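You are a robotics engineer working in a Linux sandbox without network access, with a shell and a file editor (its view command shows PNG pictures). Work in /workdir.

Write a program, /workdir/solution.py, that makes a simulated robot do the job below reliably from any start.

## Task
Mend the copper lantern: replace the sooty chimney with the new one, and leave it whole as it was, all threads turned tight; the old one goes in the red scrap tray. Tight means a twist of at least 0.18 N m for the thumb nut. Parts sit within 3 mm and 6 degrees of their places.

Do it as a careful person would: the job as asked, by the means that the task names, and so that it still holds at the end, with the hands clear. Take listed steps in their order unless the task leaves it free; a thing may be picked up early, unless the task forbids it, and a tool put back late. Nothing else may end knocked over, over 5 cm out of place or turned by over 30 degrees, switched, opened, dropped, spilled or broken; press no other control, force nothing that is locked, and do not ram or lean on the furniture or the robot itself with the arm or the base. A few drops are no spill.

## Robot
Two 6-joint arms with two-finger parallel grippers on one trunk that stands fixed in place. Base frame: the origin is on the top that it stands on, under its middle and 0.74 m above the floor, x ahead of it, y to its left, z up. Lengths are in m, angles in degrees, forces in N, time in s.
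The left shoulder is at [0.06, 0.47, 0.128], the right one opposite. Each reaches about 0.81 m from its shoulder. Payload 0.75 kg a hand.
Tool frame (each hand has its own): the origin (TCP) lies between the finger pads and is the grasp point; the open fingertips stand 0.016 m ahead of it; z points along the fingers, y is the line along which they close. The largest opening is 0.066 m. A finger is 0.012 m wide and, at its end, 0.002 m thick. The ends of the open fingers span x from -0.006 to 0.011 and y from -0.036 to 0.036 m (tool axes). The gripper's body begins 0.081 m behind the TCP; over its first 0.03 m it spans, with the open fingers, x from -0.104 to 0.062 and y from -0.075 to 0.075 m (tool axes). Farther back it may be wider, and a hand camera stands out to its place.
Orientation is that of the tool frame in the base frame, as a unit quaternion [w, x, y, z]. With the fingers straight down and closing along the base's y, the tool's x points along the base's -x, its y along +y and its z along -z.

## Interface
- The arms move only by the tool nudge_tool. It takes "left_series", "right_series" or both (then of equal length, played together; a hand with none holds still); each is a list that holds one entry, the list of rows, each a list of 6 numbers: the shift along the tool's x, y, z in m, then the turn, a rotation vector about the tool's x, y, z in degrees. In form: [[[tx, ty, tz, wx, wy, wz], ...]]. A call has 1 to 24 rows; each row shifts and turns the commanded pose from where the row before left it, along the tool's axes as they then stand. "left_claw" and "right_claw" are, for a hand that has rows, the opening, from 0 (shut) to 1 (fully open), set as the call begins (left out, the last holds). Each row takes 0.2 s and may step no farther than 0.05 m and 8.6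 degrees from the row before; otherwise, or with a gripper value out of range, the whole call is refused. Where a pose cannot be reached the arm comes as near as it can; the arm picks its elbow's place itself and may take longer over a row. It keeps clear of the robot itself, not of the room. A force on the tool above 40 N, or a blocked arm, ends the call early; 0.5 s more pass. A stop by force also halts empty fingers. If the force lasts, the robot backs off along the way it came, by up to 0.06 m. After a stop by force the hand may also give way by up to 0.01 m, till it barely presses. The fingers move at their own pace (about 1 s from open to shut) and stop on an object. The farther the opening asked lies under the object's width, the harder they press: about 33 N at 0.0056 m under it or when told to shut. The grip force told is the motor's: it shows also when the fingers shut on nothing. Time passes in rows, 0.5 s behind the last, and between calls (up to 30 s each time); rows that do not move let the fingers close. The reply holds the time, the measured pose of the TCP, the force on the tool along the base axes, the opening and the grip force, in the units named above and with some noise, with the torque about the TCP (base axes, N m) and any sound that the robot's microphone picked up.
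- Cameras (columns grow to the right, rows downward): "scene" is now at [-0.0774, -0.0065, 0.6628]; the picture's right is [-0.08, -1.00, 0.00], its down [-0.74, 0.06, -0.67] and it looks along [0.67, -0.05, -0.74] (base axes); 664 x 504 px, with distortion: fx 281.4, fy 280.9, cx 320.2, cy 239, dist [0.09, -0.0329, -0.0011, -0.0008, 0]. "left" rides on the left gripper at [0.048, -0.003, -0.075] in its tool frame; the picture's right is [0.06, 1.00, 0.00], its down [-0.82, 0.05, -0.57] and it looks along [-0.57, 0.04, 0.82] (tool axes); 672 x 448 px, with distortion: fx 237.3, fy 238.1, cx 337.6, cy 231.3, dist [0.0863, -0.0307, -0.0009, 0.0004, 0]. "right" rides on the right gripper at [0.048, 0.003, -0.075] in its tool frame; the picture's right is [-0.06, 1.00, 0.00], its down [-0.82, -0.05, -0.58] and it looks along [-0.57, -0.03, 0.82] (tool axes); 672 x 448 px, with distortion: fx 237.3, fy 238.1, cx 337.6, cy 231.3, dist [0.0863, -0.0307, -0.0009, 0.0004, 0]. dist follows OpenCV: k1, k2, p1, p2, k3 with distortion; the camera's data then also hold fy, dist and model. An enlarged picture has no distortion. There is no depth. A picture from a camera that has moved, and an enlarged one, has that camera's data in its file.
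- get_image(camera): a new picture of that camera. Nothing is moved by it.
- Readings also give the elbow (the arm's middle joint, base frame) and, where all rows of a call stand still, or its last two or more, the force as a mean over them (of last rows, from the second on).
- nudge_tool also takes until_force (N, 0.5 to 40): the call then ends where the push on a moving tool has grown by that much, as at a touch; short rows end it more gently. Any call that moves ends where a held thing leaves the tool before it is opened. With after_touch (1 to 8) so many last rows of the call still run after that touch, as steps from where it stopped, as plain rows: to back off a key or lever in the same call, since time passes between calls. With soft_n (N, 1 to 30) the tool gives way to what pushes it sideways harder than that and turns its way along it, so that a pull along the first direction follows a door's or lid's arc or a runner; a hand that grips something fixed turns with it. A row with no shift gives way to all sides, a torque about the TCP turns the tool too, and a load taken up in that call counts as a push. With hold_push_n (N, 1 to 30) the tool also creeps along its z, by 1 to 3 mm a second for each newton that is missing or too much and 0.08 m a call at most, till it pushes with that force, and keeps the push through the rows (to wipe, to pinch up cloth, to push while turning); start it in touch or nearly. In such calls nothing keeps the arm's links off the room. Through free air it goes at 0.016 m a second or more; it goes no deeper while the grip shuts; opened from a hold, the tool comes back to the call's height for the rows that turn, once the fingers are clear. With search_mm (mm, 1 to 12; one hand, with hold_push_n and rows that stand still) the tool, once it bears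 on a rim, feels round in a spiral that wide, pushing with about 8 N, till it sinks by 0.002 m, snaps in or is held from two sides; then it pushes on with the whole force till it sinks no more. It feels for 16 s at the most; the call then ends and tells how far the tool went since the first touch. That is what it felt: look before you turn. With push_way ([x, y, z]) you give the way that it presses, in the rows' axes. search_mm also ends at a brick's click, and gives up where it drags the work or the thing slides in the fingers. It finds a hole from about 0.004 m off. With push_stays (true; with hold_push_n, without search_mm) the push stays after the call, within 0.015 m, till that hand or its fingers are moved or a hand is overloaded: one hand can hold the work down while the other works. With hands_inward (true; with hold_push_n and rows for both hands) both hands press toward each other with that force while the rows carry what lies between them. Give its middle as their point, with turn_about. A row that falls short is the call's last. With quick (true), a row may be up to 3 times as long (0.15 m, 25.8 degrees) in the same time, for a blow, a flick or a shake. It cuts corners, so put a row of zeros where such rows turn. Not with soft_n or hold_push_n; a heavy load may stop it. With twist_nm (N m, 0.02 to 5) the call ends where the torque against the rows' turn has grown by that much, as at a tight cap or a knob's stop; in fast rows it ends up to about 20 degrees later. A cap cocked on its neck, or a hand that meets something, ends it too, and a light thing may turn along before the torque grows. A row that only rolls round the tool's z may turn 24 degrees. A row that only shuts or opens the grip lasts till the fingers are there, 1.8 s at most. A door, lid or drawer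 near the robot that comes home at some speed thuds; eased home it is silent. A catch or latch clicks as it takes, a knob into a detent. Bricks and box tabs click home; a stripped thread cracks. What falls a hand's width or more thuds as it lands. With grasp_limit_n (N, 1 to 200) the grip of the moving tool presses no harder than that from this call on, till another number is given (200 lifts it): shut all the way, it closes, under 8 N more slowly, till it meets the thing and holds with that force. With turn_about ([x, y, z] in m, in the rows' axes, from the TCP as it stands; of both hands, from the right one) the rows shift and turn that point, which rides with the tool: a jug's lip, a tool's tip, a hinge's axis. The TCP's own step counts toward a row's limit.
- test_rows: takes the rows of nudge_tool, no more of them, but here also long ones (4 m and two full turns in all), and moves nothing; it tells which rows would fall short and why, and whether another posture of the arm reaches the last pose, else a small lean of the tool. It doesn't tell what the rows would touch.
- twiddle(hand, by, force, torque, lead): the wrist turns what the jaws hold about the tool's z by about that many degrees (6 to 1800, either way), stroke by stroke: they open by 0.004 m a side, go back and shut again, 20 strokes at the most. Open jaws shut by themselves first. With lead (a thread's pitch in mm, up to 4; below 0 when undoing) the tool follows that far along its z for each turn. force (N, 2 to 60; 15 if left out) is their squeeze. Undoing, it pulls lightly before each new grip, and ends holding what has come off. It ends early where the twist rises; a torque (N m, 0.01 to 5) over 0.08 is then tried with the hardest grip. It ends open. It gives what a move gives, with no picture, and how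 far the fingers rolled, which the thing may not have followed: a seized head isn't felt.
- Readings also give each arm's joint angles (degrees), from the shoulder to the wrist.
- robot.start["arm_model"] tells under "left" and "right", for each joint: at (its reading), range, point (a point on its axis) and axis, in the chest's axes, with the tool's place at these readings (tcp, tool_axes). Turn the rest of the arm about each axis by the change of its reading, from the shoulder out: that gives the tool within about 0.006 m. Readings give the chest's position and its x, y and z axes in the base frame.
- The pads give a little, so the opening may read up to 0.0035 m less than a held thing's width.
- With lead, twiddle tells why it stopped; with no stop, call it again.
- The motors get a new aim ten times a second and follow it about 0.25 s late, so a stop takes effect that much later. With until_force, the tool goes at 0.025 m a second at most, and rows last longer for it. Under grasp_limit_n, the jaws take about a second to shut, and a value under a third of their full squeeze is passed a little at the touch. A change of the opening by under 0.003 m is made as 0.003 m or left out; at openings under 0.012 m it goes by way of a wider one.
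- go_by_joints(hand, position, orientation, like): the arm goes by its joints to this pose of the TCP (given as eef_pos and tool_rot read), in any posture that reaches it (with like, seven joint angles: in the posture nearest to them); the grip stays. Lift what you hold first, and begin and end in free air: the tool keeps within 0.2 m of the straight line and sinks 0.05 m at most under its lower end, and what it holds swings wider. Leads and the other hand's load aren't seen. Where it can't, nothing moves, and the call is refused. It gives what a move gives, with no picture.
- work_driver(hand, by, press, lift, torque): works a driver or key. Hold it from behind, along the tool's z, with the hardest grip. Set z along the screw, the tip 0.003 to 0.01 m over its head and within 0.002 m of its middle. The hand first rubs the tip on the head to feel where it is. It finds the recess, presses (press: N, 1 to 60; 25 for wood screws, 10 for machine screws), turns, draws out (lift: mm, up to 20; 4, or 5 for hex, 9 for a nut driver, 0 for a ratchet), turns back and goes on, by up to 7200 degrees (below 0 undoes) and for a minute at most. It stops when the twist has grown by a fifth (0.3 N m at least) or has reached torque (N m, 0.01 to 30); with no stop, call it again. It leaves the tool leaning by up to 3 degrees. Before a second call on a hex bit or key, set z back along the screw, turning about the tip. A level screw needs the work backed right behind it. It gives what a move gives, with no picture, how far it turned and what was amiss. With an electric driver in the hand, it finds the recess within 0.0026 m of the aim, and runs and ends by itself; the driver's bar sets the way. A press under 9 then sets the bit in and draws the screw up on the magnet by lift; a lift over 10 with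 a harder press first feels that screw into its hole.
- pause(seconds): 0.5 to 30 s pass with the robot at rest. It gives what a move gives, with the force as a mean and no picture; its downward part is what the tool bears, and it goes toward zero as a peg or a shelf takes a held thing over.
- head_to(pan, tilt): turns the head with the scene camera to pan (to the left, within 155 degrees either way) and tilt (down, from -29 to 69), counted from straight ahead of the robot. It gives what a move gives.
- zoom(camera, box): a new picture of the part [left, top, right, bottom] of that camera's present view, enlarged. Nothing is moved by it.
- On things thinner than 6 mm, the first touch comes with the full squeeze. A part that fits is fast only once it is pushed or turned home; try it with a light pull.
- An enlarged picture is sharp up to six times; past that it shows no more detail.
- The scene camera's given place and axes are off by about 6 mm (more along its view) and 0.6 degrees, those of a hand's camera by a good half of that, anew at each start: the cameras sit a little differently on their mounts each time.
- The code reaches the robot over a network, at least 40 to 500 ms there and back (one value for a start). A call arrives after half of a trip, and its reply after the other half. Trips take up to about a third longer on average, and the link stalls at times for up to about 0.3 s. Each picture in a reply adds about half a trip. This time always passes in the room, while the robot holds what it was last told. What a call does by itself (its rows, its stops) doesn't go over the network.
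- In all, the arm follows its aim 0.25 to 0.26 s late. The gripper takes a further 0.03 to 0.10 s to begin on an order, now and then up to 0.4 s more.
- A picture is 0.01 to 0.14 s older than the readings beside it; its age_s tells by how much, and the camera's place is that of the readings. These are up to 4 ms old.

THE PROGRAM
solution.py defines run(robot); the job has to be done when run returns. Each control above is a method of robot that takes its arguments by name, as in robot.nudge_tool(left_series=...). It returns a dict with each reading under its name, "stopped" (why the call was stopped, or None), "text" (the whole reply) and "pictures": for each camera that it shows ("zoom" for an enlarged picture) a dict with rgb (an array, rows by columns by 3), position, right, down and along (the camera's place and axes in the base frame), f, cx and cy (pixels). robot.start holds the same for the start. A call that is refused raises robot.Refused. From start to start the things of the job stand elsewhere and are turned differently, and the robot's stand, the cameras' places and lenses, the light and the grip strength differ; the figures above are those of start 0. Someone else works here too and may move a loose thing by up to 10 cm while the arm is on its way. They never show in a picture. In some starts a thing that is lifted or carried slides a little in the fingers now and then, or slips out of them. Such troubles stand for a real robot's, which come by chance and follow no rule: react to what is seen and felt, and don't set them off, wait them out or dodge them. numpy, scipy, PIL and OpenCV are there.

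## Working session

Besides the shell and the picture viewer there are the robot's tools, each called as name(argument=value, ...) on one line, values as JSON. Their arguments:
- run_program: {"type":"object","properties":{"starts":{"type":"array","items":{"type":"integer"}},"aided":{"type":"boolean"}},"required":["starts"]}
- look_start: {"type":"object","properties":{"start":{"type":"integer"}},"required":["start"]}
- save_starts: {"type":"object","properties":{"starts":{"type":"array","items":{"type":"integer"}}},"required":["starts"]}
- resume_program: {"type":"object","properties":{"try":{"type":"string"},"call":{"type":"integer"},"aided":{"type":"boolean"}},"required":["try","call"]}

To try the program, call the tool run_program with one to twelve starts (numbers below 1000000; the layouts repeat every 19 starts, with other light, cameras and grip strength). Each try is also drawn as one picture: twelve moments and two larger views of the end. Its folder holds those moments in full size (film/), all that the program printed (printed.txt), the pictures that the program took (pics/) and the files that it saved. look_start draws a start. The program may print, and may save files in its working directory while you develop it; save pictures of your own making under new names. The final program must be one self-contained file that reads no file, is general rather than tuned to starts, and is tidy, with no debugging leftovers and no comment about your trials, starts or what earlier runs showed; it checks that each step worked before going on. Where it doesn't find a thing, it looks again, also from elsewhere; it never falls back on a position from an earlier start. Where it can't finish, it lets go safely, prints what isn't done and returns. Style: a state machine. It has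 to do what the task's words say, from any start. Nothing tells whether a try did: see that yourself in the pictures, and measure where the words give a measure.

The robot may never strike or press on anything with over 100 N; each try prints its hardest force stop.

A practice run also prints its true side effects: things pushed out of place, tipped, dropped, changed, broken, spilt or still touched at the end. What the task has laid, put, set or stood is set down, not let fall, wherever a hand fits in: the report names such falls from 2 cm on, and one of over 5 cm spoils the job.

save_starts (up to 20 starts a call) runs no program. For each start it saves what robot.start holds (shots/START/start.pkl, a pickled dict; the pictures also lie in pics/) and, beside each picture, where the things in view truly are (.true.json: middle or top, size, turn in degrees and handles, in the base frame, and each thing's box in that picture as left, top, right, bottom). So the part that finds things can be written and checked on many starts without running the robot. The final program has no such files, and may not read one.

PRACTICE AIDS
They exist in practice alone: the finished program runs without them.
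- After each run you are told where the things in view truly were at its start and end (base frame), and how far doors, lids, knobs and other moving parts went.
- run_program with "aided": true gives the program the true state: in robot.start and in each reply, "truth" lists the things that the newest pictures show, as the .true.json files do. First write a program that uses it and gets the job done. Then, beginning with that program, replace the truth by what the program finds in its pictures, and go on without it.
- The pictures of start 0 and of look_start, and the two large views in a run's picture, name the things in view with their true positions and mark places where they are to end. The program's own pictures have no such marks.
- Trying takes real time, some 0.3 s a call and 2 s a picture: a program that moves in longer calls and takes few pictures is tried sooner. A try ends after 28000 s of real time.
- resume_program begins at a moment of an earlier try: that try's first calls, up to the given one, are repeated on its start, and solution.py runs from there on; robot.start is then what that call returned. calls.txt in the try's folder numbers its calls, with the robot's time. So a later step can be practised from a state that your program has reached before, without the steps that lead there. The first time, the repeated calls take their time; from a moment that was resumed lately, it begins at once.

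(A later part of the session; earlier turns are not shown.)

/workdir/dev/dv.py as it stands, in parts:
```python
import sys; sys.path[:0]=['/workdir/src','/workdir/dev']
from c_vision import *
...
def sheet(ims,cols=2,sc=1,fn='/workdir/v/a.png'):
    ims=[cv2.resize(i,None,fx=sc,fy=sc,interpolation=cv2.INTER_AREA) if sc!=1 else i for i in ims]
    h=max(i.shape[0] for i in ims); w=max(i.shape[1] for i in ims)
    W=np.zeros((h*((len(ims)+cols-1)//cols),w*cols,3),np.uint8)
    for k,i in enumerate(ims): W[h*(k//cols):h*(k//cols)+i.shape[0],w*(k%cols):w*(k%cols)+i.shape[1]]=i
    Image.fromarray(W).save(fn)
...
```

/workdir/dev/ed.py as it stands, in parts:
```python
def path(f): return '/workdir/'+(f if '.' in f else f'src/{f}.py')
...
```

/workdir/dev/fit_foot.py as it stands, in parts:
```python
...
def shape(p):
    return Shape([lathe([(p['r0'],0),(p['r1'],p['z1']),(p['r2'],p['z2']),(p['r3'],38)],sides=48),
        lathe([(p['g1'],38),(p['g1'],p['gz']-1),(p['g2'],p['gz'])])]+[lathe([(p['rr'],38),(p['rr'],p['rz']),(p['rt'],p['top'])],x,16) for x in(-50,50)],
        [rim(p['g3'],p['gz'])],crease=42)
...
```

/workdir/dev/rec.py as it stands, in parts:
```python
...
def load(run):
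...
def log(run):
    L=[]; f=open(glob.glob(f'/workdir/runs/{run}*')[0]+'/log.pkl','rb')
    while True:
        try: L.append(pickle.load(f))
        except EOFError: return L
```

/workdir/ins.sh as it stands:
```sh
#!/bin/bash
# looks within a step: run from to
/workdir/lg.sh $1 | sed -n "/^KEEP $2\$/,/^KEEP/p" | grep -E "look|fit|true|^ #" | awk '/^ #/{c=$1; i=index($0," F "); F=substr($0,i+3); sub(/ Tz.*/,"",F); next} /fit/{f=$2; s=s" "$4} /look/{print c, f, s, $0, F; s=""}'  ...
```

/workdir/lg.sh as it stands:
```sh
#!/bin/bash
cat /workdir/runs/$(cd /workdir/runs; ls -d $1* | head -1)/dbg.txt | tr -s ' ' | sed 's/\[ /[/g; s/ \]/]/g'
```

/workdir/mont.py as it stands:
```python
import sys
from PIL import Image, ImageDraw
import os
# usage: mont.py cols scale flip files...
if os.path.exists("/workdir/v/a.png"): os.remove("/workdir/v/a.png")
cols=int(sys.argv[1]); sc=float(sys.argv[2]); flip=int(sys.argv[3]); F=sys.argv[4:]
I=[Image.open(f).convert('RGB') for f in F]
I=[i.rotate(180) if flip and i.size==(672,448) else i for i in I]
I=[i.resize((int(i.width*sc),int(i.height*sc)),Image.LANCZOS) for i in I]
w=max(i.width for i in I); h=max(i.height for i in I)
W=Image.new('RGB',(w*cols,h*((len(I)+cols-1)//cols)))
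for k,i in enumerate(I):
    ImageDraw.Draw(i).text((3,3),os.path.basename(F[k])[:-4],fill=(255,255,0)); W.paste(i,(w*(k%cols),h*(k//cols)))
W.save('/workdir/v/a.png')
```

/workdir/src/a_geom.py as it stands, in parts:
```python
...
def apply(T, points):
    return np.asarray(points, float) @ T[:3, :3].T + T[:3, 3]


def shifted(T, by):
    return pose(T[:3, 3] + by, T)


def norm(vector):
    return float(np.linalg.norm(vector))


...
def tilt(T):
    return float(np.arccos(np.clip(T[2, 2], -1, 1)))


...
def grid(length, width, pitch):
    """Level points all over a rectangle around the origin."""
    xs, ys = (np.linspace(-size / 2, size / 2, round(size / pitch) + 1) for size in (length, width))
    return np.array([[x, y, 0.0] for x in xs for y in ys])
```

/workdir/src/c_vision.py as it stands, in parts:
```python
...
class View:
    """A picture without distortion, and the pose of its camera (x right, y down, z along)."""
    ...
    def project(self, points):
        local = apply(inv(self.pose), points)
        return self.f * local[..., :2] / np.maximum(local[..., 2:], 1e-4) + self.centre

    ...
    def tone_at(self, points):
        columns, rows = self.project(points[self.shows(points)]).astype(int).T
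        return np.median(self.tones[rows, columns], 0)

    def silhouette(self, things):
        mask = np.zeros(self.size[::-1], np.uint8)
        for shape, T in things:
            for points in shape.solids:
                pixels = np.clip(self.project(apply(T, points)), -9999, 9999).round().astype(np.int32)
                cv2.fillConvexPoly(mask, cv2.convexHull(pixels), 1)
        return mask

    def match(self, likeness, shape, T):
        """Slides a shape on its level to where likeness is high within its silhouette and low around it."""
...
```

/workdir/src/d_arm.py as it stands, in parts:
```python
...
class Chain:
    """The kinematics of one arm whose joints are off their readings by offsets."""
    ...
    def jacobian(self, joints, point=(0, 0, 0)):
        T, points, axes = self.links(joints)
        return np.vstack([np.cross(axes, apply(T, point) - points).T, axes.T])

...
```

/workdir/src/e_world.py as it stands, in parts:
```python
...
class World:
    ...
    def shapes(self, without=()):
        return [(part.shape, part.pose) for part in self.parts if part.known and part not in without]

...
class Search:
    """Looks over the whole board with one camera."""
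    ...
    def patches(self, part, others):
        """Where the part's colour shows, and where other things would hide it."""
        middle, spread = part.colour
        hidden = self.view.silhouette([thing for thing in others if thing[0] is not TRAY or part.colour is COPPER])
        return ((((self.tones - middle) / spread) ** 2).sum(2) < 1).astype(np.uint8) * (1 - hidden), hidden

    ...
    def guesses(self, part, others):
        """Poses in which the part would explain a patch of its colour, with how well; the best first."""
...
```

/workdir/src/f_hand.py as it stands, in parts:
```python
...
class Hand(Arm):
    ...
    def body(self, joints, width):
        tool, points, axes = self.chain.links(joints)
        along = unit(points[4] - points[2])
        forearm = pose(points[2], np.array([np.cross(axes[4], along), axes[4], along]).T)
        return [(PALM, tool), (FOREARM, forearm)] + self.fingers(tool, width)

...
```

```bash
cd /workdir && cat > dev/glances.py <<'E'
"""Head pictures of each DECIDE with the job's state and the truth."""
import sys; sys.path[:0]=['/workdir/src','/workdir/dev']
import glob,os,pickle,json
from g_job import *
import rec,b_shapes
from PIL import Image
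class U(pickle.Unpickler):
    def persistent_load(s,n): return None if n=='robot' else eval(n)
def pictures(run):
    L=rec.log(os.path.basename(run))
    files=sorted((p for p in glob.glob(run+'/pics/*.png') if not os.path.basename(p).startswith('000')),key=lambda p:int(os.path.basename(p).split('_')[0]))
    P=[(n,kw,dict(p),d.get('truth')) for n,(name,kw,d) in enumerate(L) if n for c,p in d['pictures'].items()]
    return L,{n:(kw,p,t,f) for (n,kw,p,t),f in zip(P,files[len(files)-len(P):])} if len(files)>=len(P) else {}
def glances(pat):
    for run in sorted(glob.glob('/workdir/runs/'+pat)):
        L,P=pictures(run)
        if L[0][2]['time']>1: continue
        for n in sorted(int(os.path.basename(f)[:-3]) for f in glob.glob(run+'/*.st')):
            if n+1 in P and P[n+1][0].get('camera')=='scene':
                kw,p,t,f=P[n+1]
                if abs(json.load(open(f[:-3]+'json'))['f']-p['f'])>0.2: continue
                try: J=U(open(f'{run}/{n}.st','rb')).load()
                except Exception as e: continue
                p['rgb']=np.array(Image.open(f).convert('RGB'))
                v=View(p); v.pose=shifted(v.pose,J.head.error)
                yield os.path.basename(run),n,J,v,{x['name']:x for x in (t['things'] if isinstance(t,dict) else t or [])}
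E
cat > /tmp/g1.py <<'E'
import sys; sys.path[:0]=['/workdir/dev']
from glances import *
from dv import sheet,draw
seen={}; ims=[]
for run,n,J,v,T in glances('03[0-2]*'):
    g=J.world.globe
    if g.base is None and g.known and seen.setdefault(run,0)<3:
        seen[run]+=1
        if seen[run]!=2: continue
        px=v.project(g.points); c=px.mean(0).astype(int)
        im=np.pad(v.rgb,((60,60),(60,60),(0,0)))[c[1]:c[1]+120,c[0]:c[0]+120]
        im=cv2.resize(im,None,fx=2,fy=2); cv2.putText(im,run,(3,14),0,0.5,(255,255,0),1); ims.append(im)
        tones=v.tones-v.tone_at(apply(J.world.board,grid(*BOARD_SIZE*0.9,20*MM)))
        m=cv2.erode(v.silhouette([(g.shape,g.pose)]),np.ones((5,5)))>0; b=v.silhouette([(BOARD,J.world.board)])>0
        ring=(cv2.dilate(b.astype(np.uint8),np.ones((15,15)))>0)&~(cv2.dilate(b.astype(np.uint8),np.ones((7,7)))>0)
        print(run,n,'on board',np.median(tones[m&b],0).round(2),round((m&b).sum()/m.sum(),2),'off',np.median(tones[m&~b],0).round(2) if (m&~b).any() else '','wood',np.median(tones[ring],0).round(2))
sheet(ims,5)
E
python /tmp/g1.py
```

```text
Traceback (most recent call last):
  File "/tmp/g1.py", line 5, in <module>
    for run,n,J,v,T in glances('03[0-2]*'):
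                       ~~~~~~~^^^^^^^^^^^^
  File "/workdir/dev/glances.py", line 25, in glances
    v=View(p); v.pose=shifted(v.pose,J.head.error)
                                     ^^^^^^^^^^^^
AttributeError: 'Camera' object has no attribute 'error'
```

View /workdir/v/a.png

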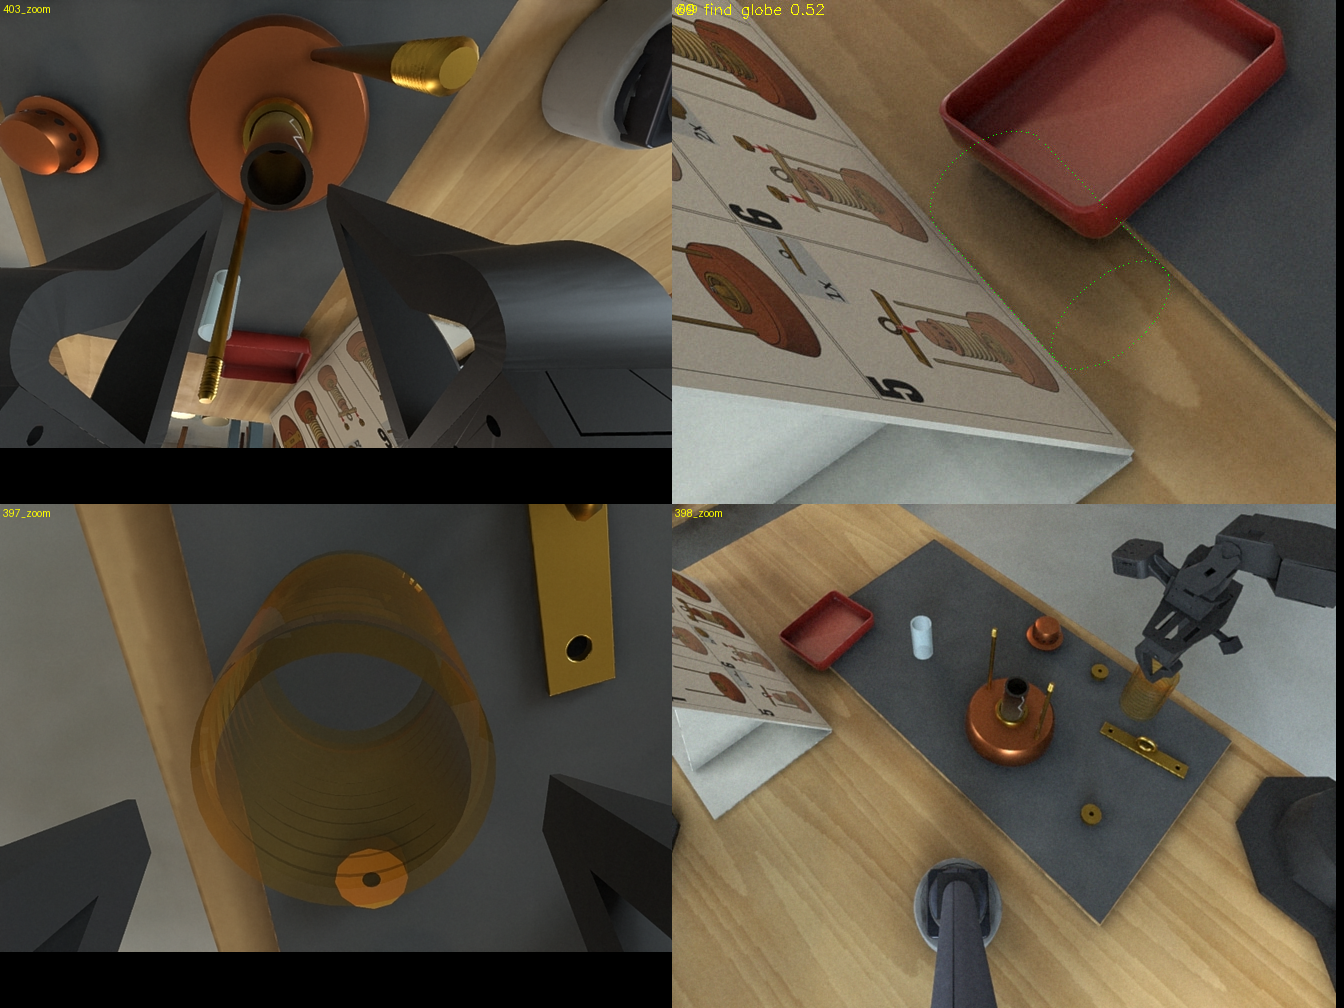

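```bash
cd /workdir && rm v/a.png; sed -i "s/J.head.error)/getattr(J.head,'error',np.zeros(3)))/" dev/glances.py && python /tmp/g1.py
```

```text
030_start0 370 on board [-0.45  0.01 -0.01] 0.55 off [-0.37 -0.02 -0.03] wood [0.35 0.29 0.41]
030_start12 372 on board [-0.02  0.24  0.51] 0.52 off [0.18 0.32 0.67] wood [0.39 0.29 0.42]
030_start4 358 on board [-0.05  0.29  0.55] 0.53 off [0.08 0.31 0.53] wood [0.41 0.29 0.42]
031_start0 357 on board [-0.04  0.25  0.5 ] 0.53 off [0.13 0.33 0.69] wood [0.33 0.29 0.41]
031_start12 369 on board [-0.06  0.22  0.48] 0.53 off [0.14 0.32 0.64] wood [0.39 0.29 0.42]
031_start4 350 on board [-0.05  0.25  0.52] 0.55 off [0.15 0.33 0.68] wood [0.42 0.29 0.42]
031_start8 356 on board [0.01 0.24 0.5 ] 0.5 off [0.17 0.31 0.68] wood [0.39 0.29 0.42]
032_start27 361 on board [-0.02  0.22  0.49] 0.51 off [0.17 0.32 0.69] wood [0.38 0.29 0.42]
032_start29 318 on board [-0.01  0.24  0.52] 1.0 off  wood [0.34 0.28 0.41]
032_start39 344 on board [-0.04  0.25  0.5 ] 0.97 off [-0.1   0.27  0.49] wood [0.32 0.29 0.42]
032_start47 329 on board [-0.02  0.25  0.51] 0.51 off [0.21 0.3  0.68] wood [0.39 0.29 0.42]
032_start57 371 on board [-0.04  0.25  0.51] 0.51 off [0.15 0.33 0.7 ] wood [0.37 0.3  0.43]
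032_start61 392 on board [-0.09  0.23  0.48] 0.5 off [0.14 0.34 0.7 ] wood [0.37 0.29 0.42]
032_start63 336 on board [-0.02  0.24  0.53] 1.0 off  wood [0.41 0.28 0.42]
```

View /workdir/v/a.png

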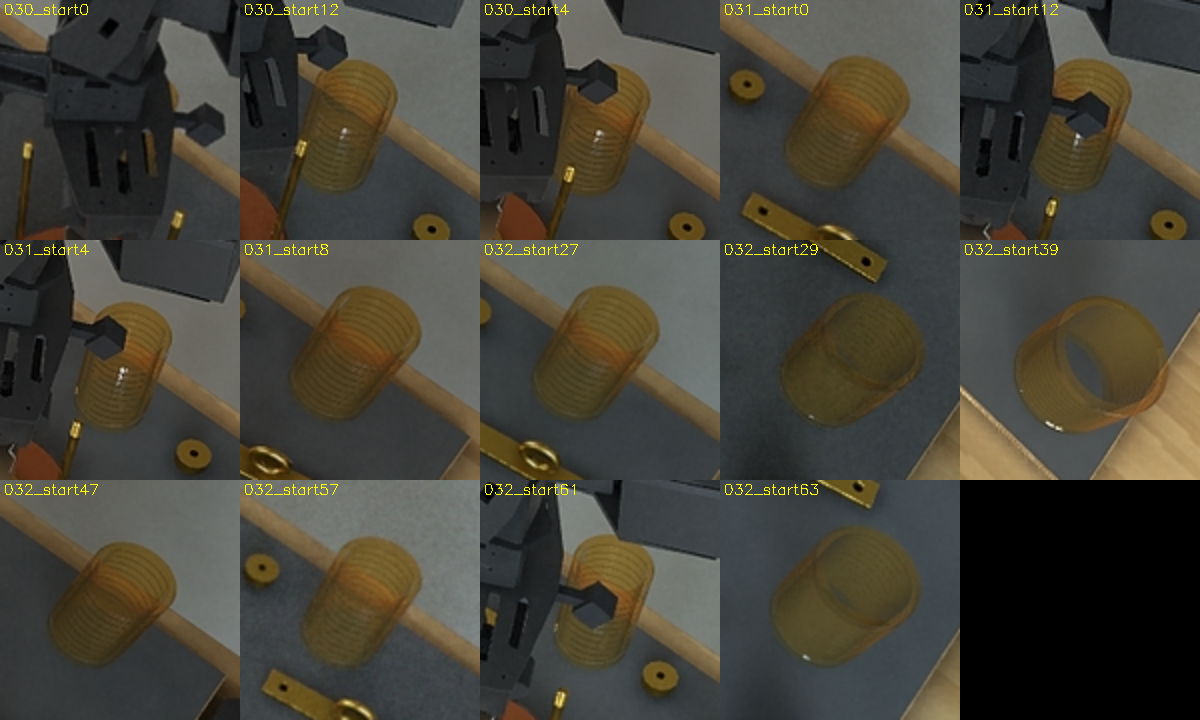

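```bash
cd /workdir && cat > /tmp/g2.py <<'E'
import sys; sys.path[:0]=['/workdir/dev']
from glances import *
np.set_printoptions(precision=2,suppress=True,linewidth=200)
class Cam:
    def __init__(s,v): s.v=v
    def picture(s,*a): return s.v
C=[AMBER,((0.05,0.32,0.70),(0.35,0.26,0.27)),((0.03,0.28,0.66),(0.33,0.26,0.27)),((0.03,0.24,0.64),(0.33,0.30,0.27)),((0.0,0.2,0.62),(0.33,0.30,0.27))]
R=[[] for c in C]
for run,n,J,v,T in glances('03[1-2]*'):
    g=J.world.globe; t=[x for k,x in T.items() if 'globe' in k]
    if g.base is None and g.known and t and norm(apply(g.pose,g.shape.middle)-t[0]['centre'])<0.02:
        s=Search(J.world,Cam(v),J.hand.body(J.hand.joints,J.hand.width))
        for c,r in zip(C,R):
            g.colour=c; others=J.world.shapes(without=[g])+s.cover
            col,hid=s.patches(g,others); ins=v.silhouette([(g.shape,g.pose)])
            if (ins*hid).sum()>=0.4*ins.sum(): continue
            sc,P=v.match((col+0.3*hid).astype(np.float32),g.shape,g.pose)
            G=s.guesses(g,others)
            good=[a for a,b in G if norm(gap(b,g.pose)[:2])<0.02 and tilt(b)<.1]; far=[a for a,b in G if norm(apply(b-g.pose,g.shape.middle))>0.07]
            ly=[a for a,b in G if tilt(b)>1]
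            r.append((sc,norm(gap(g.pose,P)[:2])/MM,max(good+[0]),max(far+[0]),max(good+[0])-max(ly+[0])))
for c,r in zip(C,R):
    r=np.array(r); print(c,len(r)); print(np.percentile(r,[0,10,50,90,100],axis=0).T)
E
time python /tmp/g2.py
```

```text
((0.0, 0.22, 0.47), (0.3, 0.14, 0.27)) 72
[[ 0.25  0.35  0.4   0.9   0.92]
 [ 0.    1.52  3.89 12.53 52.34]
 [ 0.    0.32  0.4   0.9   0.92]
 [ 0.    0.    0.    0.44  0.47]
 [-0.44 -0.05  0.02  0.16  0.17]]
((0.05, 0.32, 0.7), (0.35, 0.26, 0.27)) 72
[[ 0.39  0.49  0.71  0.77  0.81]
 [ 1.22  1.28  5.13 11.73 16.82]
 [ 0.39  0.49  0.72  0.78  0.82]
 [ 0.    0.    0.    0.35  0.39]
 [ 0.01  0.02  0.04  0.15  0.16]]
((0.03, 0.28, 0.66), (0.33, 0.26, 0.27)) 72
[[ 0.4   0.51  0.74  0.85  0.87]
 [ 0.    1.6   4.31 11.73 15.22]
 [ 0.42  0.52  0.75  0.84  0.87]
 [ 0.    0.    0.34  0.46  0.54]
 [-0.05  0.03  0.05  0.17  0.18]]
((0.03, 0.24, 0.64), (0.33, 0.3, 0.27)) 72
[[ 0.4   0.52  0.74  0.88  0.9 ]
 [ 0.    1.92  3.96 11.73 15.22]
 [ 0.43  0.52  0.75  0.87  0.9 ]
 [ 0.    0.    0.41  0.5   0.61]
 [-0.1   0.03  0.05  0.18  0.19]]
((0.0, 0.2, 0.62), (0.33, 0.3, 0.27)) 72
[[ 0.41  0.52  0.71  0.9   0.92]
 [ 0.    1.53  3.89 11.73 13.88]
 [ 0.43  0.52  0.73  0.9   0.92]
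 [ 0.    0.    0.31  0.45  0.5 ]
 [-0.    0.03  0.05  0.17  0.19]]
real	2m10.472s
user	2m8.833s
sys	0m1.205s
```

```bash
cd /workdir && ./lg.sh 032_start61 | grep -E "fit (19[5-9]|20[0-9]) |FIND" | sed -n '4,40p' | cut -c1-120; python mont.py 2 1 0 runs/032_start61/o197.jpg runs/032_start61/o203.jpg runs/032_start61/o204.jpg runs/032_start61/o205.jpg
```

```text
FIND lantern True [242. -72. 10.] 0
FIND scrap tray True [543. 90. 10.] 0
FIND new chimney True [389. 75. 10.] 0
FIND lantern True [242. -73. 10.] 0
FIND scrap tray True [542. 89. 10.] 0
FIND new chimney True [388. 74. 10.] 0
FIND cowl True [221. -243. 10.] 0
FIND yoke True [413. -69. 10.] 0
FIND thumb nut True [105. -170. 10.] 0
FIND thumb nut True [328. -222. 10.] 0
FIND lantern True [242. -73. 10.] 0
FIND scrap tray True [542. 89. 10.] 0
FIND new chimney True [388. 74. 10.] 0
FIND globe True [372. -178. 10.] 0
FIND cowl True [221. -243. 10.] 0
FIND yoke True [413. -69. 10.] 0
FIND thumb nut True [105. -170. 10.] 0
FIND thumb nut True [328. -222. 10.] 0
FIND cowl True [243. -305. 10.] 0
FIND lantern True [271. -38. 10.] 0
FIND scrap tray True [546. 92. 10.] 0
FIND sooty chimney True [523. 62. 30.] 90
FIND thumb nut True [107. -166. 10.] 0
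FIND thumb nut True [331. -219. 10.] 0
FIND lantern True [271. -38. 10.] 0
FIND scrap tray True [546. 92. 10.] 0
FIND sooty chimney True [524. 62. 30.] 90
FIND yoke True [210. -216. 10.] 0
FIND thumb nut True [107. -166. 10.] 0
FIND thumb nut True [331. -219. 10.] 0
 fit 195 398 0.82 [0.7 2.4 1.9 0.1 0.3 -3.3]
 fit 195 264 0.88 [0. 0.1 -0. -0.1 0. 0.]
 fit 196 409 0.83 [-0.2 -0.8 -0.9 0.3 -0.3 0.1]
 fit 196 265 0.85 [0.3 0.4 -0.1 -0.2 0.1 -0.1]
 fit 197 598 0.73 [-6.7 -1. 0. -0.8 0.3 0.4]
FIND lantern True [242. -69. 10.] 0
 fit 198 369 0.79 [0.6 -1. 0. 0.2 -0.7 0.2]
```

View /workdir/v/a.png

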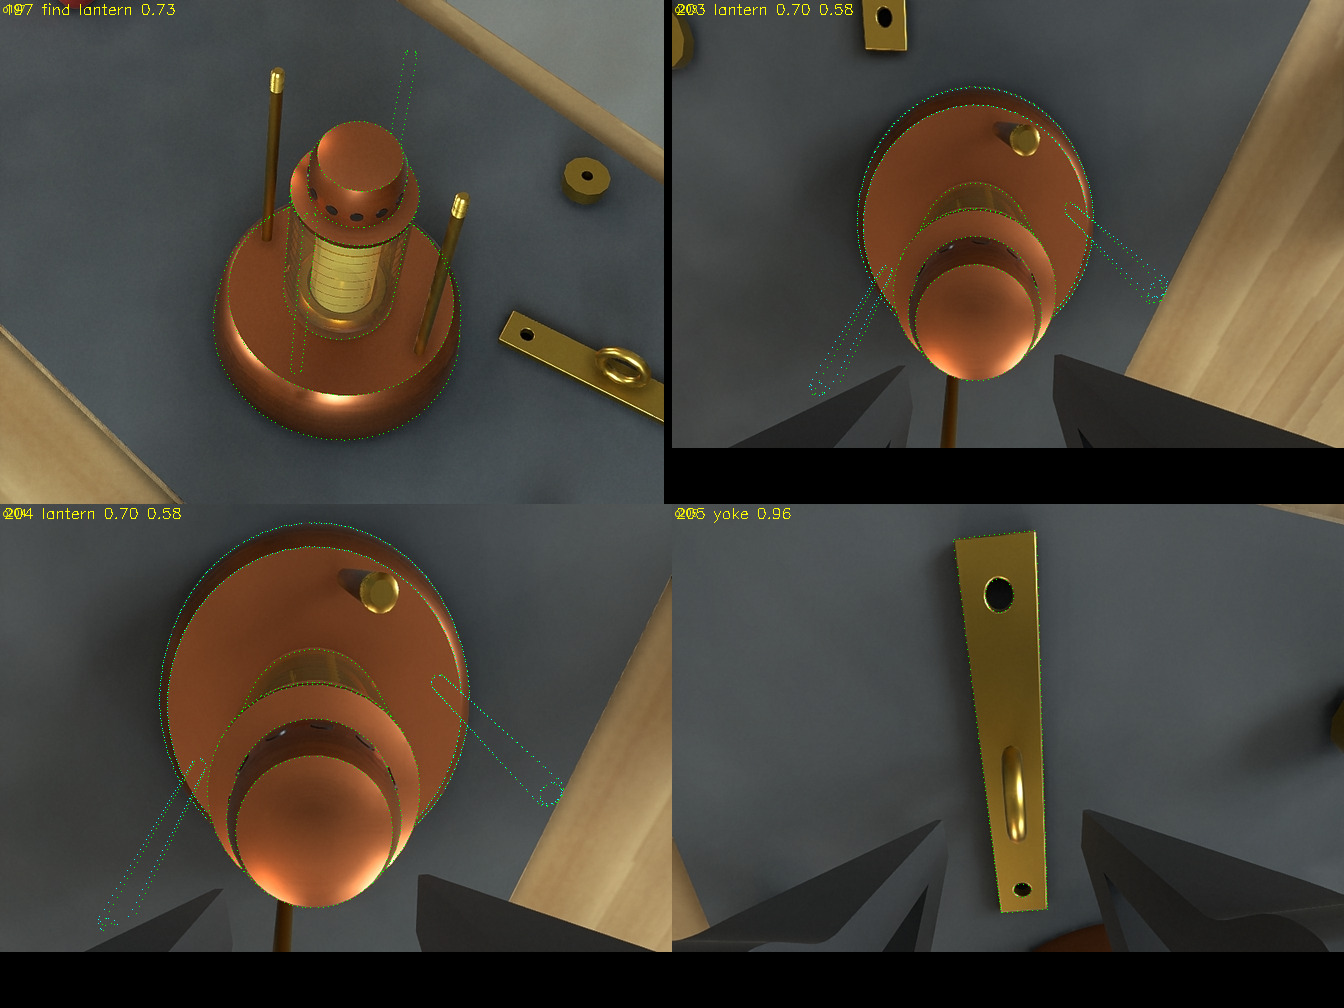

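```bash
cd /workdir && cat > /tmp/k.py <<'E'
import sys; sys.path[:0]=['/workdir/src','/workdir/dev']
from g_job import *
import rec
np.set_printoptions(precision=2,suppress=True,linewidth=200)
L=rec.log('032_start61'); ch=Chain(L[0][2],'right')
J=[]
txt=open('/workdir/runs/032_start61/dbg.txt').read().split('\n')
import re
X=[];Y=[]
for l in txt:
    m=re.match(r'\s+#(\d+) .* r .*lag \[(.*?)\]',l)
    if m and 610<int(m[1])<1200:
        d=L[int(m[1])][2]; q=np.radians(d['right_joint angles'])[JOINTS]
        X.append([float(x) for x in m[2].split()]); Y.append(ch.jacobian(q).T@np.r_[d['right_contact_force'],d['right_wrist_torque']])
X=np.array(X);Y=np.array(Y)
for j in range(6):
    p=np.polyfit(X[:,j],Y[:,j],1); print(j,'Nm/deg',p.round(3),'r',np.corrcoef(X[:,j],Y[:,j])[0,1].round(2),'lag range',np.percentile(X[:,j],[0,5,50,95,100]))
q=np.radians(L[700][2].get('right_joint angles',L[701][2].get('right_joint angles')))[JOINTS]; print(q/DEG); print(ch.jacobian(q,PINCH[:3,3]))
E
python /tmp/k.py; ./lg.sh 032_start61 | sed -n '/^KEEP 608/,/^KEEP/p' | grep -vE "fit|true" | sed -E 's/ r insert\// /; s/ Tz.*//; s/look lantern.*held/held/' | sed -n '8,75p' | cut -c1-130
```

```text
0 Nm/deg [0.94 0.35] r 0.83 lag range [-0.8 -0.7  0.2  0.9  1.1]
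1 Nm/deg [ 1.12 -1.55] r 0.44 lag range [-0.8  -0.1   0.6   1.99  2.5 ]
2 Nm/deg [ 2.36 -0.94] r 0.75 lag range [-0.8 -0.5  0.3  1.5  2.5]
3 Nm/deg [0.71 0.07] r 0.64 lag range [-0.4 -0.1  0.2  0.6  0.8]
4 Nm/deg [0.37 0.22] r 0.12 lag range [-0.4  0.   0.7  1.4  1.8]
5 Nm/deg [0.18 0.01] r 0.7 lag range [-0.9 -0.4 -0.1  0.3  0.6]
[64.2 21.4 67.  -0.2 95.9 19. ]
[[-0.4   0.02 -0.09 -0.19 -0.09 -0.  ]
 [ 0.19  0.05 -0.18  0.09 -0.19  0.  ]
 [ 0.   -0.45 -0.28  0.    0.02 -0.  ]
 [ 0.   -0.9  -0.9   0.44 -0.9  -0.03]
 [ 0.    0.44  0.44  0.9   0.44 -0.07]
 [ 1.    0.    0.    0.03 -0.   -1.  ]]
 held [3.3 -0.1 17.4] [2.6 0.2] to seat [-3.3 -0.4 33.3]
 #614 924.4 r settle/glide 4 [243.2 -70.7 207.8] lag [0.3 0.4 0.8 -0.2 0.3 0.2] F [-3.2 -6.3 -3.1]
 #615 925.5 settle 2 [243.7 -70.5 207.6] lag [0.4 0.4 1.1 -0.4 0.3 0.3] F [-4. -7.9 -4.5]
 #616 926.6 settle 2 [244.6 -69.9 207.7] lag [0.3 0.4 1.4 -0.3 0.1 0.3] F [-3.8 -6.6 -4.2]
 #617 927.7 settle 2 [244.5 -69. 207.9] lag [0.3 0.4 1.5 -0. -0.2 0.2] F [-3.4 -6.8 -4.1]
 held [3.4 -0.2 17.4] [2.6 0.5] to seat [0.2 -0.1 18.8]
 #619 929.5 creep 2 [244.4 -68.9 204.7] lag [0.2 0.4 0.4 0. -0.3 0.1] F [-0.3 2.3 2.1]
 #620 930.6 creep 2 [245.1 -69.2 203.9] lag [0.2 0.5 0.1 0.1 0.2 -0.6] F [-0.2 1.1 1.6]
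 #621 931.7 creep 2 [244.4 -68.9 201.6] lag [-0.6 0.5 0.1 0.1 0.2 -0.3] F [1.1 1.2 1.8]
 #622 932.9 creep 2 [244.5 -68.6 200.4] lag [-0.6 2.1 -0.1 0.2 0.4 0.2] F [3.6 7.1 -0.3]
 #623 934.0 creep 2 [244.4 -68.8 200.5] lag [-0.6 1.8 -0.1 0.2 0.3 0.2] F [5. 9.1 1.4]
 #624 935.2 creep 2 [244.4 -68.8 195.6] lag [-0.5 0.2 0.6 0.2 -0.3 0.2] F [0.6 1.2 1.5]
 #625 936.3 creep 2 [245.5 -69.1 192.3] lag [0.2 0.4 0.3 0.1 0. -0.] F [-0.8 -0.9 0.6]
 #626 937.4 creep 2 [244.6 -68.2 191.8] lag [-0.6 2.2 -0.2 0.1 0.4 -0.4] F [3.6 5.7 0.1]
 #627 938.5 creep 2 [244.5 -68.3 191.9] lag [-0.6 2.1 -0.3 0.3 0.6 -0.4] F [4.1 7.7 0.1]
 #628 939.6 creep 2 [244.5 -68.2 191.5] lag [-0.6 2.1 -0.4 0.3 0.6 -0.4] F [4.4 8.4 1.2]
 held [3.2 0. 15.8] [0.9 0.6] to seat [0.2 0.5 2.6]
 #630 941.5 creep 2 [245.3 -66.7 197.3] lag [-0.5 1.8 1.1 0.1 0. -0.3] F [0.6 -1.2 -4.6]
 #631 942.6 settle 2 [244.3 -67.8 199.1] lag [-0.6 1.8 0. 0.3 0.1 -0.3] F [3.7 8.6 1.6]
 #632 943.7 settle 2 [244.1 -67.8 197.] lag [-0.6 1.8 0. 0.4 0.1 -0.3] F [4.8 8.9 1.9]
 held [3.4 -0.1 17.1] [2.4 0.6] to seat [-0.7 0.8 8.8]
 #634 945.6 settle 2 [245.5 -67.7 195.3] lag [0.3 0.6 1. 0. 0.1 -0.6] F [-4.2 -6.8 -4.2]
 #635 946.7 settle 2 [245.4 -68.4 197.7] lag [0.2 2.1 0.4 0.1 0.7 -0.2] F [-1.2 -1.9 -4.7]
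 #636 947.8 settle 2 [245.6 -67.8 198.8] lag [-0.6 2.1 -0.4 0.2 0.3 0.1] F [4.6 7.8 -0.1]
 #637 948.9 settle 2 [244.6 -68.3 196.4] lag [-0.5 1.5 -0.1 0. 0.1 0.1] F [3. 5.3 0.1]
 #638 950.0 settle 2 [244.8 -68.7 196.4] lag [0.3 1.4 0.7 -0. 0.1 -0.] F [-2.2 -1.6 -3.8]
 #639 951.1 creep 2 [245.5 -68.8 196.2] lag [0.2 1.3 -0.1 0.1 0.2 -0.4] F [1. 6. 1.2]
 #640 952.3 creep 2 [244.6 -68.9 194.4] lag [-0.5 1.3 -0. 0.1 0.2 -0.1] F [2.3 5.1 1.1]
 #641 953.4 creep 2 [245.3 -68.9 193.1] lag [0.3 1.2 0.1 -0.1 0. -0.] F [2.9 5.5 1.6]
 #642 954.5 creep 2 [245.5 -68.6 192.9] lag [0.3 1.1 0.2 -0.1 -0.1 -0.2] F [0.3 4.5 0.6]
 #643 955.6 creep 2 [245.2 -68.9 192.8] lag [0.2 1.1 0. 0.1 0. -0.2] F [0.9 1.2 -1.8]
 #644 956.7 creep 2 [244.9 -68.7 191.9] lag [-0.5 1.1 -0. 0. 0.2 -0.2] F [3. 5.8 4.9]
 #645 957.8 creep 2 [245.4 -68.8 191.2] lag [0.3 0.9 0.3 -0.1 -0.2 -0.2] F [1.5 3.4 1.5]
 #646 958.9 creep 2 [245. -68.8 190.7] lag [-0.6 1. 0. -0. 0.1 -0.2] F [0.6 -1.8 -3.3]
 #647 960.1 creep 2 [245. -68.8 190.6] lag [-0.6 0.9 -0.1 -0. 0.3 -0.2] F [1.7 0.6 -0.1]
 held [5.1 -0.2 16.6] [4.2 0.5] to seat [-2.2 -0.1 1.6]
 #649 962.0 creep 2 [244.5 -68.6 192.9] lag [-0.6 2.1 0.7 -0. 0.3 -0.2] F [1.5 -0.7 -5.1]
 #650 963.0 settle 2 [246.1 -67.8 201.9] lag [0.2 0.6 0.9 0.1 0.1 0.1] F [-4.8 -7.4 -4.2]
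 #651 964.2 settle 2 [245.7 -67.2 198.8] lag [-0.5 0.5 1. 0.3 0.2 0.2] F [-4.4 -9.1 -3.5]
 #652 965.3 settle 2 [245.4 -66.8 197.9] lag [-0.3 0.5 0.9 0.1 0.4 0.3] F [-4. -10. -3.4]
 #653 966.4 settle 2 [245.8 -66.6 197.3] lag [0.4 0.6 0.9 0.1 0.6 0.] F [-4.1 -4.1 -1.2]
 held [4.2 -0.1 17.] [3.8 0.5] to seat [0. 0.7 8.9]
 #655 968.2 settle 2 [245.3 -67.2 195.6] lag [0.4 1.8 0.4 0.3 0.1 -0.] F [2.2 8.2 1.]
 #656 969.4 settle 2 [245.7 -67.5 195.7] lag [0.4 1.8 0.3 0.3 0.3 -0.3] F [0.2 6.7 -0.8]
 #657 970.5 settle 2 [246.1 -68. 195.8] lag [0.4 1.9 0.3 0.3 0.4 -0.3] F [1.6 4.4 -0.5]
 #658 971.6 settle 2 [246.2 -68.1 196.] lag [0.4 1.9 0.3 0.2 0.5 -0.3] F [0.5 5.8 -1.]
 #659 972.7 settle 2 [246.2 -68.1 196.1] lag [0.4 1.9 0.4 0.2 0.6 -0.4] F [1.2 4. 0.1]
 #660 973.8 creep 2 [246. -67.5 194.3] lag [-0.3 0.5 0.4 0.2 0.4 -0.3] F [-0.7 -0.3 0.4]
 #661 974.9 creep 2 [246. -68. 193.4] lag [0.4 0.6 0.1 0.2 0.8 0.] F [-3.5 -3.8 -0.6]
 #662 976.1 creep 2 [246. -67.9 193.3] lag [0.4 0.6 -0.1 0.2 1.1 0.] F [-2.3 -2. 2.7]
 #663 977.2 creep 2 [246. -67.9 193.1] lag [0.4 0.6 -0.1 0.2 1.2 0.] F [-2.5 -1.1 2.1]
 #664 978.3 creep 2 [246. -67.8 192.9] lag [0.4 0.6 -0.3 0.3 1.3 0.1] F [-2.4 0.4 6.3]
 #665 979.4 creep 2 [246.2 -67.5 192.1] lag [0.4 0.6 -0.3 0.3 1.2 0.1] F [-2.5 -0.6 7.2]
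 #666 980.5 creep 2 [246.3 -67.2 191.1] lag [-0.3 0.6 0. 0.3 0.8 0.1] F [-0.4 -0.7 7.2]
 #667 981.6 creep 2 [246.4 -67.2 191.1] lag [-0.3 0.6 -0.3 0.2 1.1 0.1] F [-3.3 -4.7 3.9]
 #668 982.8 creep 2 [246.4 -67.1 191.] lag [-0.3 0.5 -0.5 0.2 1.2 -0.] F [-1.7 -1.8 8.1]
 held [4.3 -0.1 16.7] [5.2 0.5] to seat [0.2 -0.6 2.8]
 #670 984.7 creep 2 [246.7 -66.8 192.8] lag [-0.3 1.9 1.1 0.1 0.2 -0.] F [-1.5 -2. -5.2]
 #671 985.8 creep 2 [246.2 -66.6 193.1] lag [-0.2 1.9 1.2 0.1 0.1 -0.] F [-0.5 -2.3 -5.9]
 #672 986.9 creep 2 [246.7 -66.8 194.4] lag [0.4 1.9 1.2 0.1 0. -0.] F [-2.5 -1.7 -4.9]
 #673 988.0 settle 2 [246.5 -66.4 199.5] lag [0.4 0.4 1. 0.2 0.4 -0.3] F [-5.8 -10.2 -3.8]
 #674 989.2 settle 2 [246.2 -65.9 197.7] lag [-0.2 0.3 1.1 0. 0.3 -0.2] F [-4.8 -9.9 -4.3]
 held [4.2 -0.1 16.7] [5.2 0.5] to seat [0.1 0.7 9.3]
 #676 991.0 settle 2 [247. -66.6 196.1] lag [0.4 0.3 0.3 0.2 0.7 -0.5] F [-3.7 -3.5 3.3]
 #677 992.1 settle 2 [247.1 -66.7 195.] lag [0.3 0.4 1.2 0.2 0.8 -0.5] F [-4.1 -5.5 1.4]
 #678 993.2 settle 2 [247.4 -66.1 195.6] lag [-0.3 1.8 1.2 0.2 0.7 -0.3] F [-0.5 -2.4 -2.5]
 #679 994.4 creep 2 [246.6 -66.2 195.5] lag [-0.2 1.6 0.4 0.2 0.6 0.2] F [1.6 5.1 2.2]
 #680 995.5 creep 2 [246.6 -66.3 193.8] lag [0.4 0.2 0.4 0.2 0.6 0.1] F [-4.2 -3.6 2.]
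```

```bash
cd /workdir && for a in "032_start61 608" "032_start61 858" "032_start29 508"; do echo == $a; ./ins.sh $a | sed -E 's/^(#[0-9]+) [0-9]+ [0-9. ]*/\1 /' | head -0; ./lg.sh ${a% *} | sed -n "/^KEEP ${a#* }\$/,/^KEEP/p" | awk '/^ #/{c=$1; w=$4; i=index($0," F "); F=substr($0,i+3); sub(/ Tz.*/,"",F); z=$8} /true/{t=$4} /look/{ if (w ~ /creep/) {sub(/.*held/,""); print c, z, "true", t, $0, F}}' | head -24; done
```

```text
== 032_start61 608
#628 191.5] true 192]  [3.2 0. 15.8] [0.9 0.6] to seat [0.2 0.5 2.6] [4.4 8.4 1.2]
#647 190.6] true 192]  [5.1 -0.2 16.6] [4.2 0.5] to seat [-2.2 -0.1 1.6] [1.7 0.6 -0.1]
#668 191.] true 194]  [4.3 -0.1 16.7] [5.2 0.5] to seat [0.2 -0.6 2.8] [-1.7 -1.8 8.1]
#690 190.8] true 194]  [3.7 -0.1 16.7] [6.2 0.7] to seat [0.9 0.2 2.6] [-1.8 -0.9 11.1]
#710 191.2] true 194]  [4.9 -0.1 16.5] [8. 0.6] to seat [-1.9 -0.1 2.7] [3. 5.9 11.]
#734 187.2] true 190]  [4.8 -0.1 16.5] [4.2 0.5] to seat [-0.5 0.2 -0.4] [-3.8 -0.3 11.5]
#753 188.] true 191]  [5.7 0. 15.2] [-0.3 0.4] to seat [-0.8 -0.1 0.8] [-2.3 0. 10.6]
#772 188.2] true 190]  [4.5 0. 15.1] [2.9 0.5] to seat [-0. -0.7 0.2] [1.3 4. 10.5]
#795 192.4] true 195]  [4.3 0. 15.2] [2.5 0.7] to seat [1.1 0.7 5.1] [-3.6 -2.8 6.2]
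#810 190.9] true 194]  [5.3 -0.1 16.2] [5.8 0.8] to seat [-1.5 -0.3 2.7] [0.5 3.2 10.5]
#820 190.6] true 194]  [4.2 -0.1 16.4] [6.6 1.] to seat [0.6 -0.8 2.6] [1.9 3.6 9.9]
#835 188.6] true 192]  [4.4 -0.1 16.4] [5.9 1.2] to seat [-1.3 0.5 1.7] [4.3 7.6 4.7]
== 032_start61 858
#878 205.5] true 206]  [2. -0.1 17.7] [3.9 0.7] to seat [1. -0.4 15.8] [2.7 3.8 9.5]
#898 205.5] true 206]  [2. -0. 16.4] [4.6 0.8] to seat [-0. 0.2 17.1] [-0.7 -0.2 5.2]
#916 205.8] true 206]  [1.9 -0.2 17.3] [8.2 1.1] to seat [0. -1.1 16.1] [2.5 3. 9.9]
#935 205.3] true 206]  [1.8 -0. 16.1] [7.4 0.9] to seat [1.5 0.3 17.4] [3.2 4.9 9.1]
#956 191.9] true 194]  [3.1 -0.1 17.] [11.7 1.1] to seat [-3.7 0.1 4.1] [1.7 5.1 12.9]
#977 191.9] true 194]  [3.8 0. 15.5] [11.1 1.4] to seat [-3.8 0.7 6.] [-4.7 -3.7 8.6]
#994 188.7] true 193]  [3.6 -0. 15.8] [7.7 1.4] to seat [-3.5 0.1 2.7] [-4.5 -4. 10.6]
#1011 189.3] true 194]  [4.5 0. 15.5] [3.1 1.5] to seat [-3.6 0.6 2.3] [-0.9 1.1 12.8]
#1030 190.2] true 197]  [4.3 -0.2 16.6] [5.8 1.3] to seat [-2.1 0.5 2.9] [-1.3 -1.3 6.9]
#1052 188.6] true 194]  [4.6 -0. 15.4] [-0.1 1.] to seat [-2.3 0.3 1.6] [-1.8 -0.6 10.9]
#1070 190.8] true 197]  [5.6 0. 14.7] [1.9 1.] to seat [-1.9 0.7 4.6] [-2.3 2.2 12.2]
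#1086 190.8] true 197]  [6.6 -0. 14.3] [3. 0.8] to seat [-2.5 0. 4.7] [-2.6 0.5 13.7]
#1106 190.6] true 198]  [6. 0. 14.3] [2.7 0.7] to seat [-1.6 0.6 4.4] [-2.8 1.8 14.9]
#1128 190.5] true 197]  [7.2 -0.1 15.2] [5.4 0.7] to seat [-3.1 0.5 3.9] [-2.3 0.5 4.9]
#1148 187.9] true 196]  [6.8 0. 14.2] [-1. 0.6] to seat [-1.1 -0.1 2.2] [-3.5 -1.6 9.2]
#1169 191.2] true 199]  [7.6 0. 13.7] [-2.3 0.7] to seat [0.4 -0.2 5.] [0.1 5.2 9.]
#1188 187.5] true 195]  [8.1 0.1 13.6] [-5.1 0.5] to seat [-0.2 -0.1 1.7] [-5.5 -5.4 -1.8]
#1210 190.8] true 198]  [8.1 0.1 13.3] [-5.6 0.2] to seat [0.1 -0.3 4.9] [-2.9 0.9 5.9]
== 032_start29 508
#531 193.2] true 194]  [5.4 -0.1 17.9] [2.4 0.2] to seat [-2.7 -0.1 3.] [1.2 3. 10.]
#550 190.3] true 191]  [5.4 0. 17.] [-1.8 0.1] to seat [-2.3 0.7 1.4] [-4.8 -4.3 6.4]
#569 193.6] true 194]  [6. -0.2 18.3] [2.9 0.4] to seat [-1.8 -0.9 3.2] [-4.4 1.5 9.3]
#584 194.7] true 196]  [6.2 0. 17.1] [-6.1 0.4] to seat [-2.7 0.2 5.] [-3.4 1.1 10.3]
#599 192.] true 194]  [7.9 0.1 16.6] [-13.9 0.3] to seat [-2.1 -0.2 2.3] [-3.9 -2.3 11.1]
#618 193.1] true 196]  [8.5 0.1 16.3] [-12.4 0.3] to seat [-0.8 1.2 3.6] [-4.1 -1.7 10.4]
#636 191.] true 193]  [9.7 -0.2 16.8] [-15.7 0.3] to seat [-2. 0.1 -0.5] [-4.5 -4.6 9.1]
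#652 190.1] true 193]  [9.3 -0.2 16.4] [-21. 0.1] to seat [-1.2 0.2 -0.1] [-3.7 -1.9 9.5]
#672 190.6] true 194]  [9.4 -0. 15.] [-25.3 -0.7] to seat [-0. -0.4 0.8] [-5.3 -1.2 10.]
#692 195.2] true 198]  [9.2 -0. 14.8] [-28.9 -1.7] to seat [0.8 -0.9 5.8] [-4.2 -3.7 7.6]
#707 191.2] true 194]  [9.1 0. 14.4] [-33. -2.7] to seat [0.4 -0.7 2.7] [-5. -4.6 7.6]
#726 192.5] true 196]  [10.4 -0. 13.1] [-33.9 -2.4] to seat [-1.2 -0.3 4.9] [-3.9 -2.2 9.]
#744 195.1] true 196]  [10.5 0. 12.8] [-34.2 -3.4] to seat [-1.3 -0.2 5.3] [-2.8 -5.3 5.6]
#764 193.7] true 198]  [12.1 -0.1 11.2] [-36.5 -3.] to seat [2.5 0.6 5.4] [-1.4 -5.8 7.8]
```

```bash
cd /workdir && ./ins.sh 032_start61 858 | head -12 | cut -c1-150; ./ins.sh 032_start29 508 | head -4 | cut -c1-150
```

```text
#860 143 0.91 0.85 [250.3 -62.3] 45.5 held [2.1 -0.1 17.9] [2. 0.] to seat [2. -0.1 28.5] [4.7 8.7 2.]
#865 144 0.91 0.85 [250. -62.8] 45.5 held [2.1 -0.1 17.9] [2. 0.4] to seat [1.1 0.6 22.3] [3. 7.1 1.1]
#878 145 0.91 0.85 [250.1 -62.9] 45.5 held [2. -0.1 17.7] [3.9 0.7] to seat [1. -0.4 15.8] [2.7 3.8 9.5]
#882 146 0.92 0.86 [250. -63.1] 45.5 held [2. -0.1 17.6] [3.7 0.9] to seat [0.1 0.3 19.7] [-5. -8.6 -4.1]
#898 147 0.92 0.86 [250. -63.] 45.5 held [2. -0. 16.4] [4.6 0.8] to seat [-0. 0.2 17.1] [-0.7 -0.2 5.2]
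#901 148 0.92 0.87 [249.7 -63.2] 45.5 held [2. -0.1 17.4] [5.9 1.] to seat [0.2 -1.4 20.] [-4.3 -7.8 -4.7]
#916 149 0.92 0.86 [250. -62.8] 45.5 held [1.9 -0.2 17.3] [8.2 1.1] to seat [0. -1.1 16.1] [2.5 3. 9.9]
#923 150 0.92 0.85 [249.8 -63.] 45.5 held [1.9 0. 16.3] [6.8 0.9] to seat [0.5 1.2 21.8] [3.1 6.2 0.7]
#935 151 0.92 0.83 [249.7 -62.9] 45.5 held [1.8 -0. 16.1] [7.4 0.9] to seat [1.5 0.3 17.4] [3.2 4.9 9.1]
#939 152 0.92 0.85 [249.6 -63.] 45.5 held [1.9 -0.1 17.4] [9. 1.1] to seat [-1.6 -0.5 19.7] [3.6 8.4 1.1]
#956 153 0.92 0.8 0.8 [250.6 -62.3] 46.1 held [3.1 -0.1 17.] [11.7 1.1] to seat [-3.7 0.1 4.1] [1.7 5.1 12.9]
#962 154 0.95 0.8 [253.2 -58.3] 46.1 held [2. -0. 16.] [9.6 1.1] to seat [-2.1 0.9 10.] [1.8 4.9 3.9]
#512 88 0.92 0.83 [264.7 -77.3] 43.7 held [3.8 0. 17.4] [0.1 0.1] to seat [0.1 -1.6 28.6] [-4.2 -7.3 -3.6]
#516 89 0.94 0.86 [264.8 -77.4] 43.7 held [3.7 0.1 17.2] [0.3 0.2] to seat [0.1 -0.8 19.7] [4.2 8.4 1.4]
#531 90 0.92 0.84 0.86 [265.9 -75.5] 43.9 held [5.4 -0.1 17.9] [2.4 0.2] to seat [-2.7 -0.1 3.] [1.2 3. 10.]
#537 91 0.93 0.85 [265.3 -76.6] 43.9 held [5.9 -0.2 18.] [3.8 0.1] to seat [-1.1 0.5 10.2] [-4. -5. -5.8]
```

```bash
cd /workdir && python mont.py 2 1 0 runs/032_start61/o146.jpg runs/032_start61/o152.jpg runs/032_start61/o153.jpg runs/032_start29/o089.jpg runs/032_start29/o090.jpg runs/032_start29/o091.jpg
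```

```text
(no output)
```

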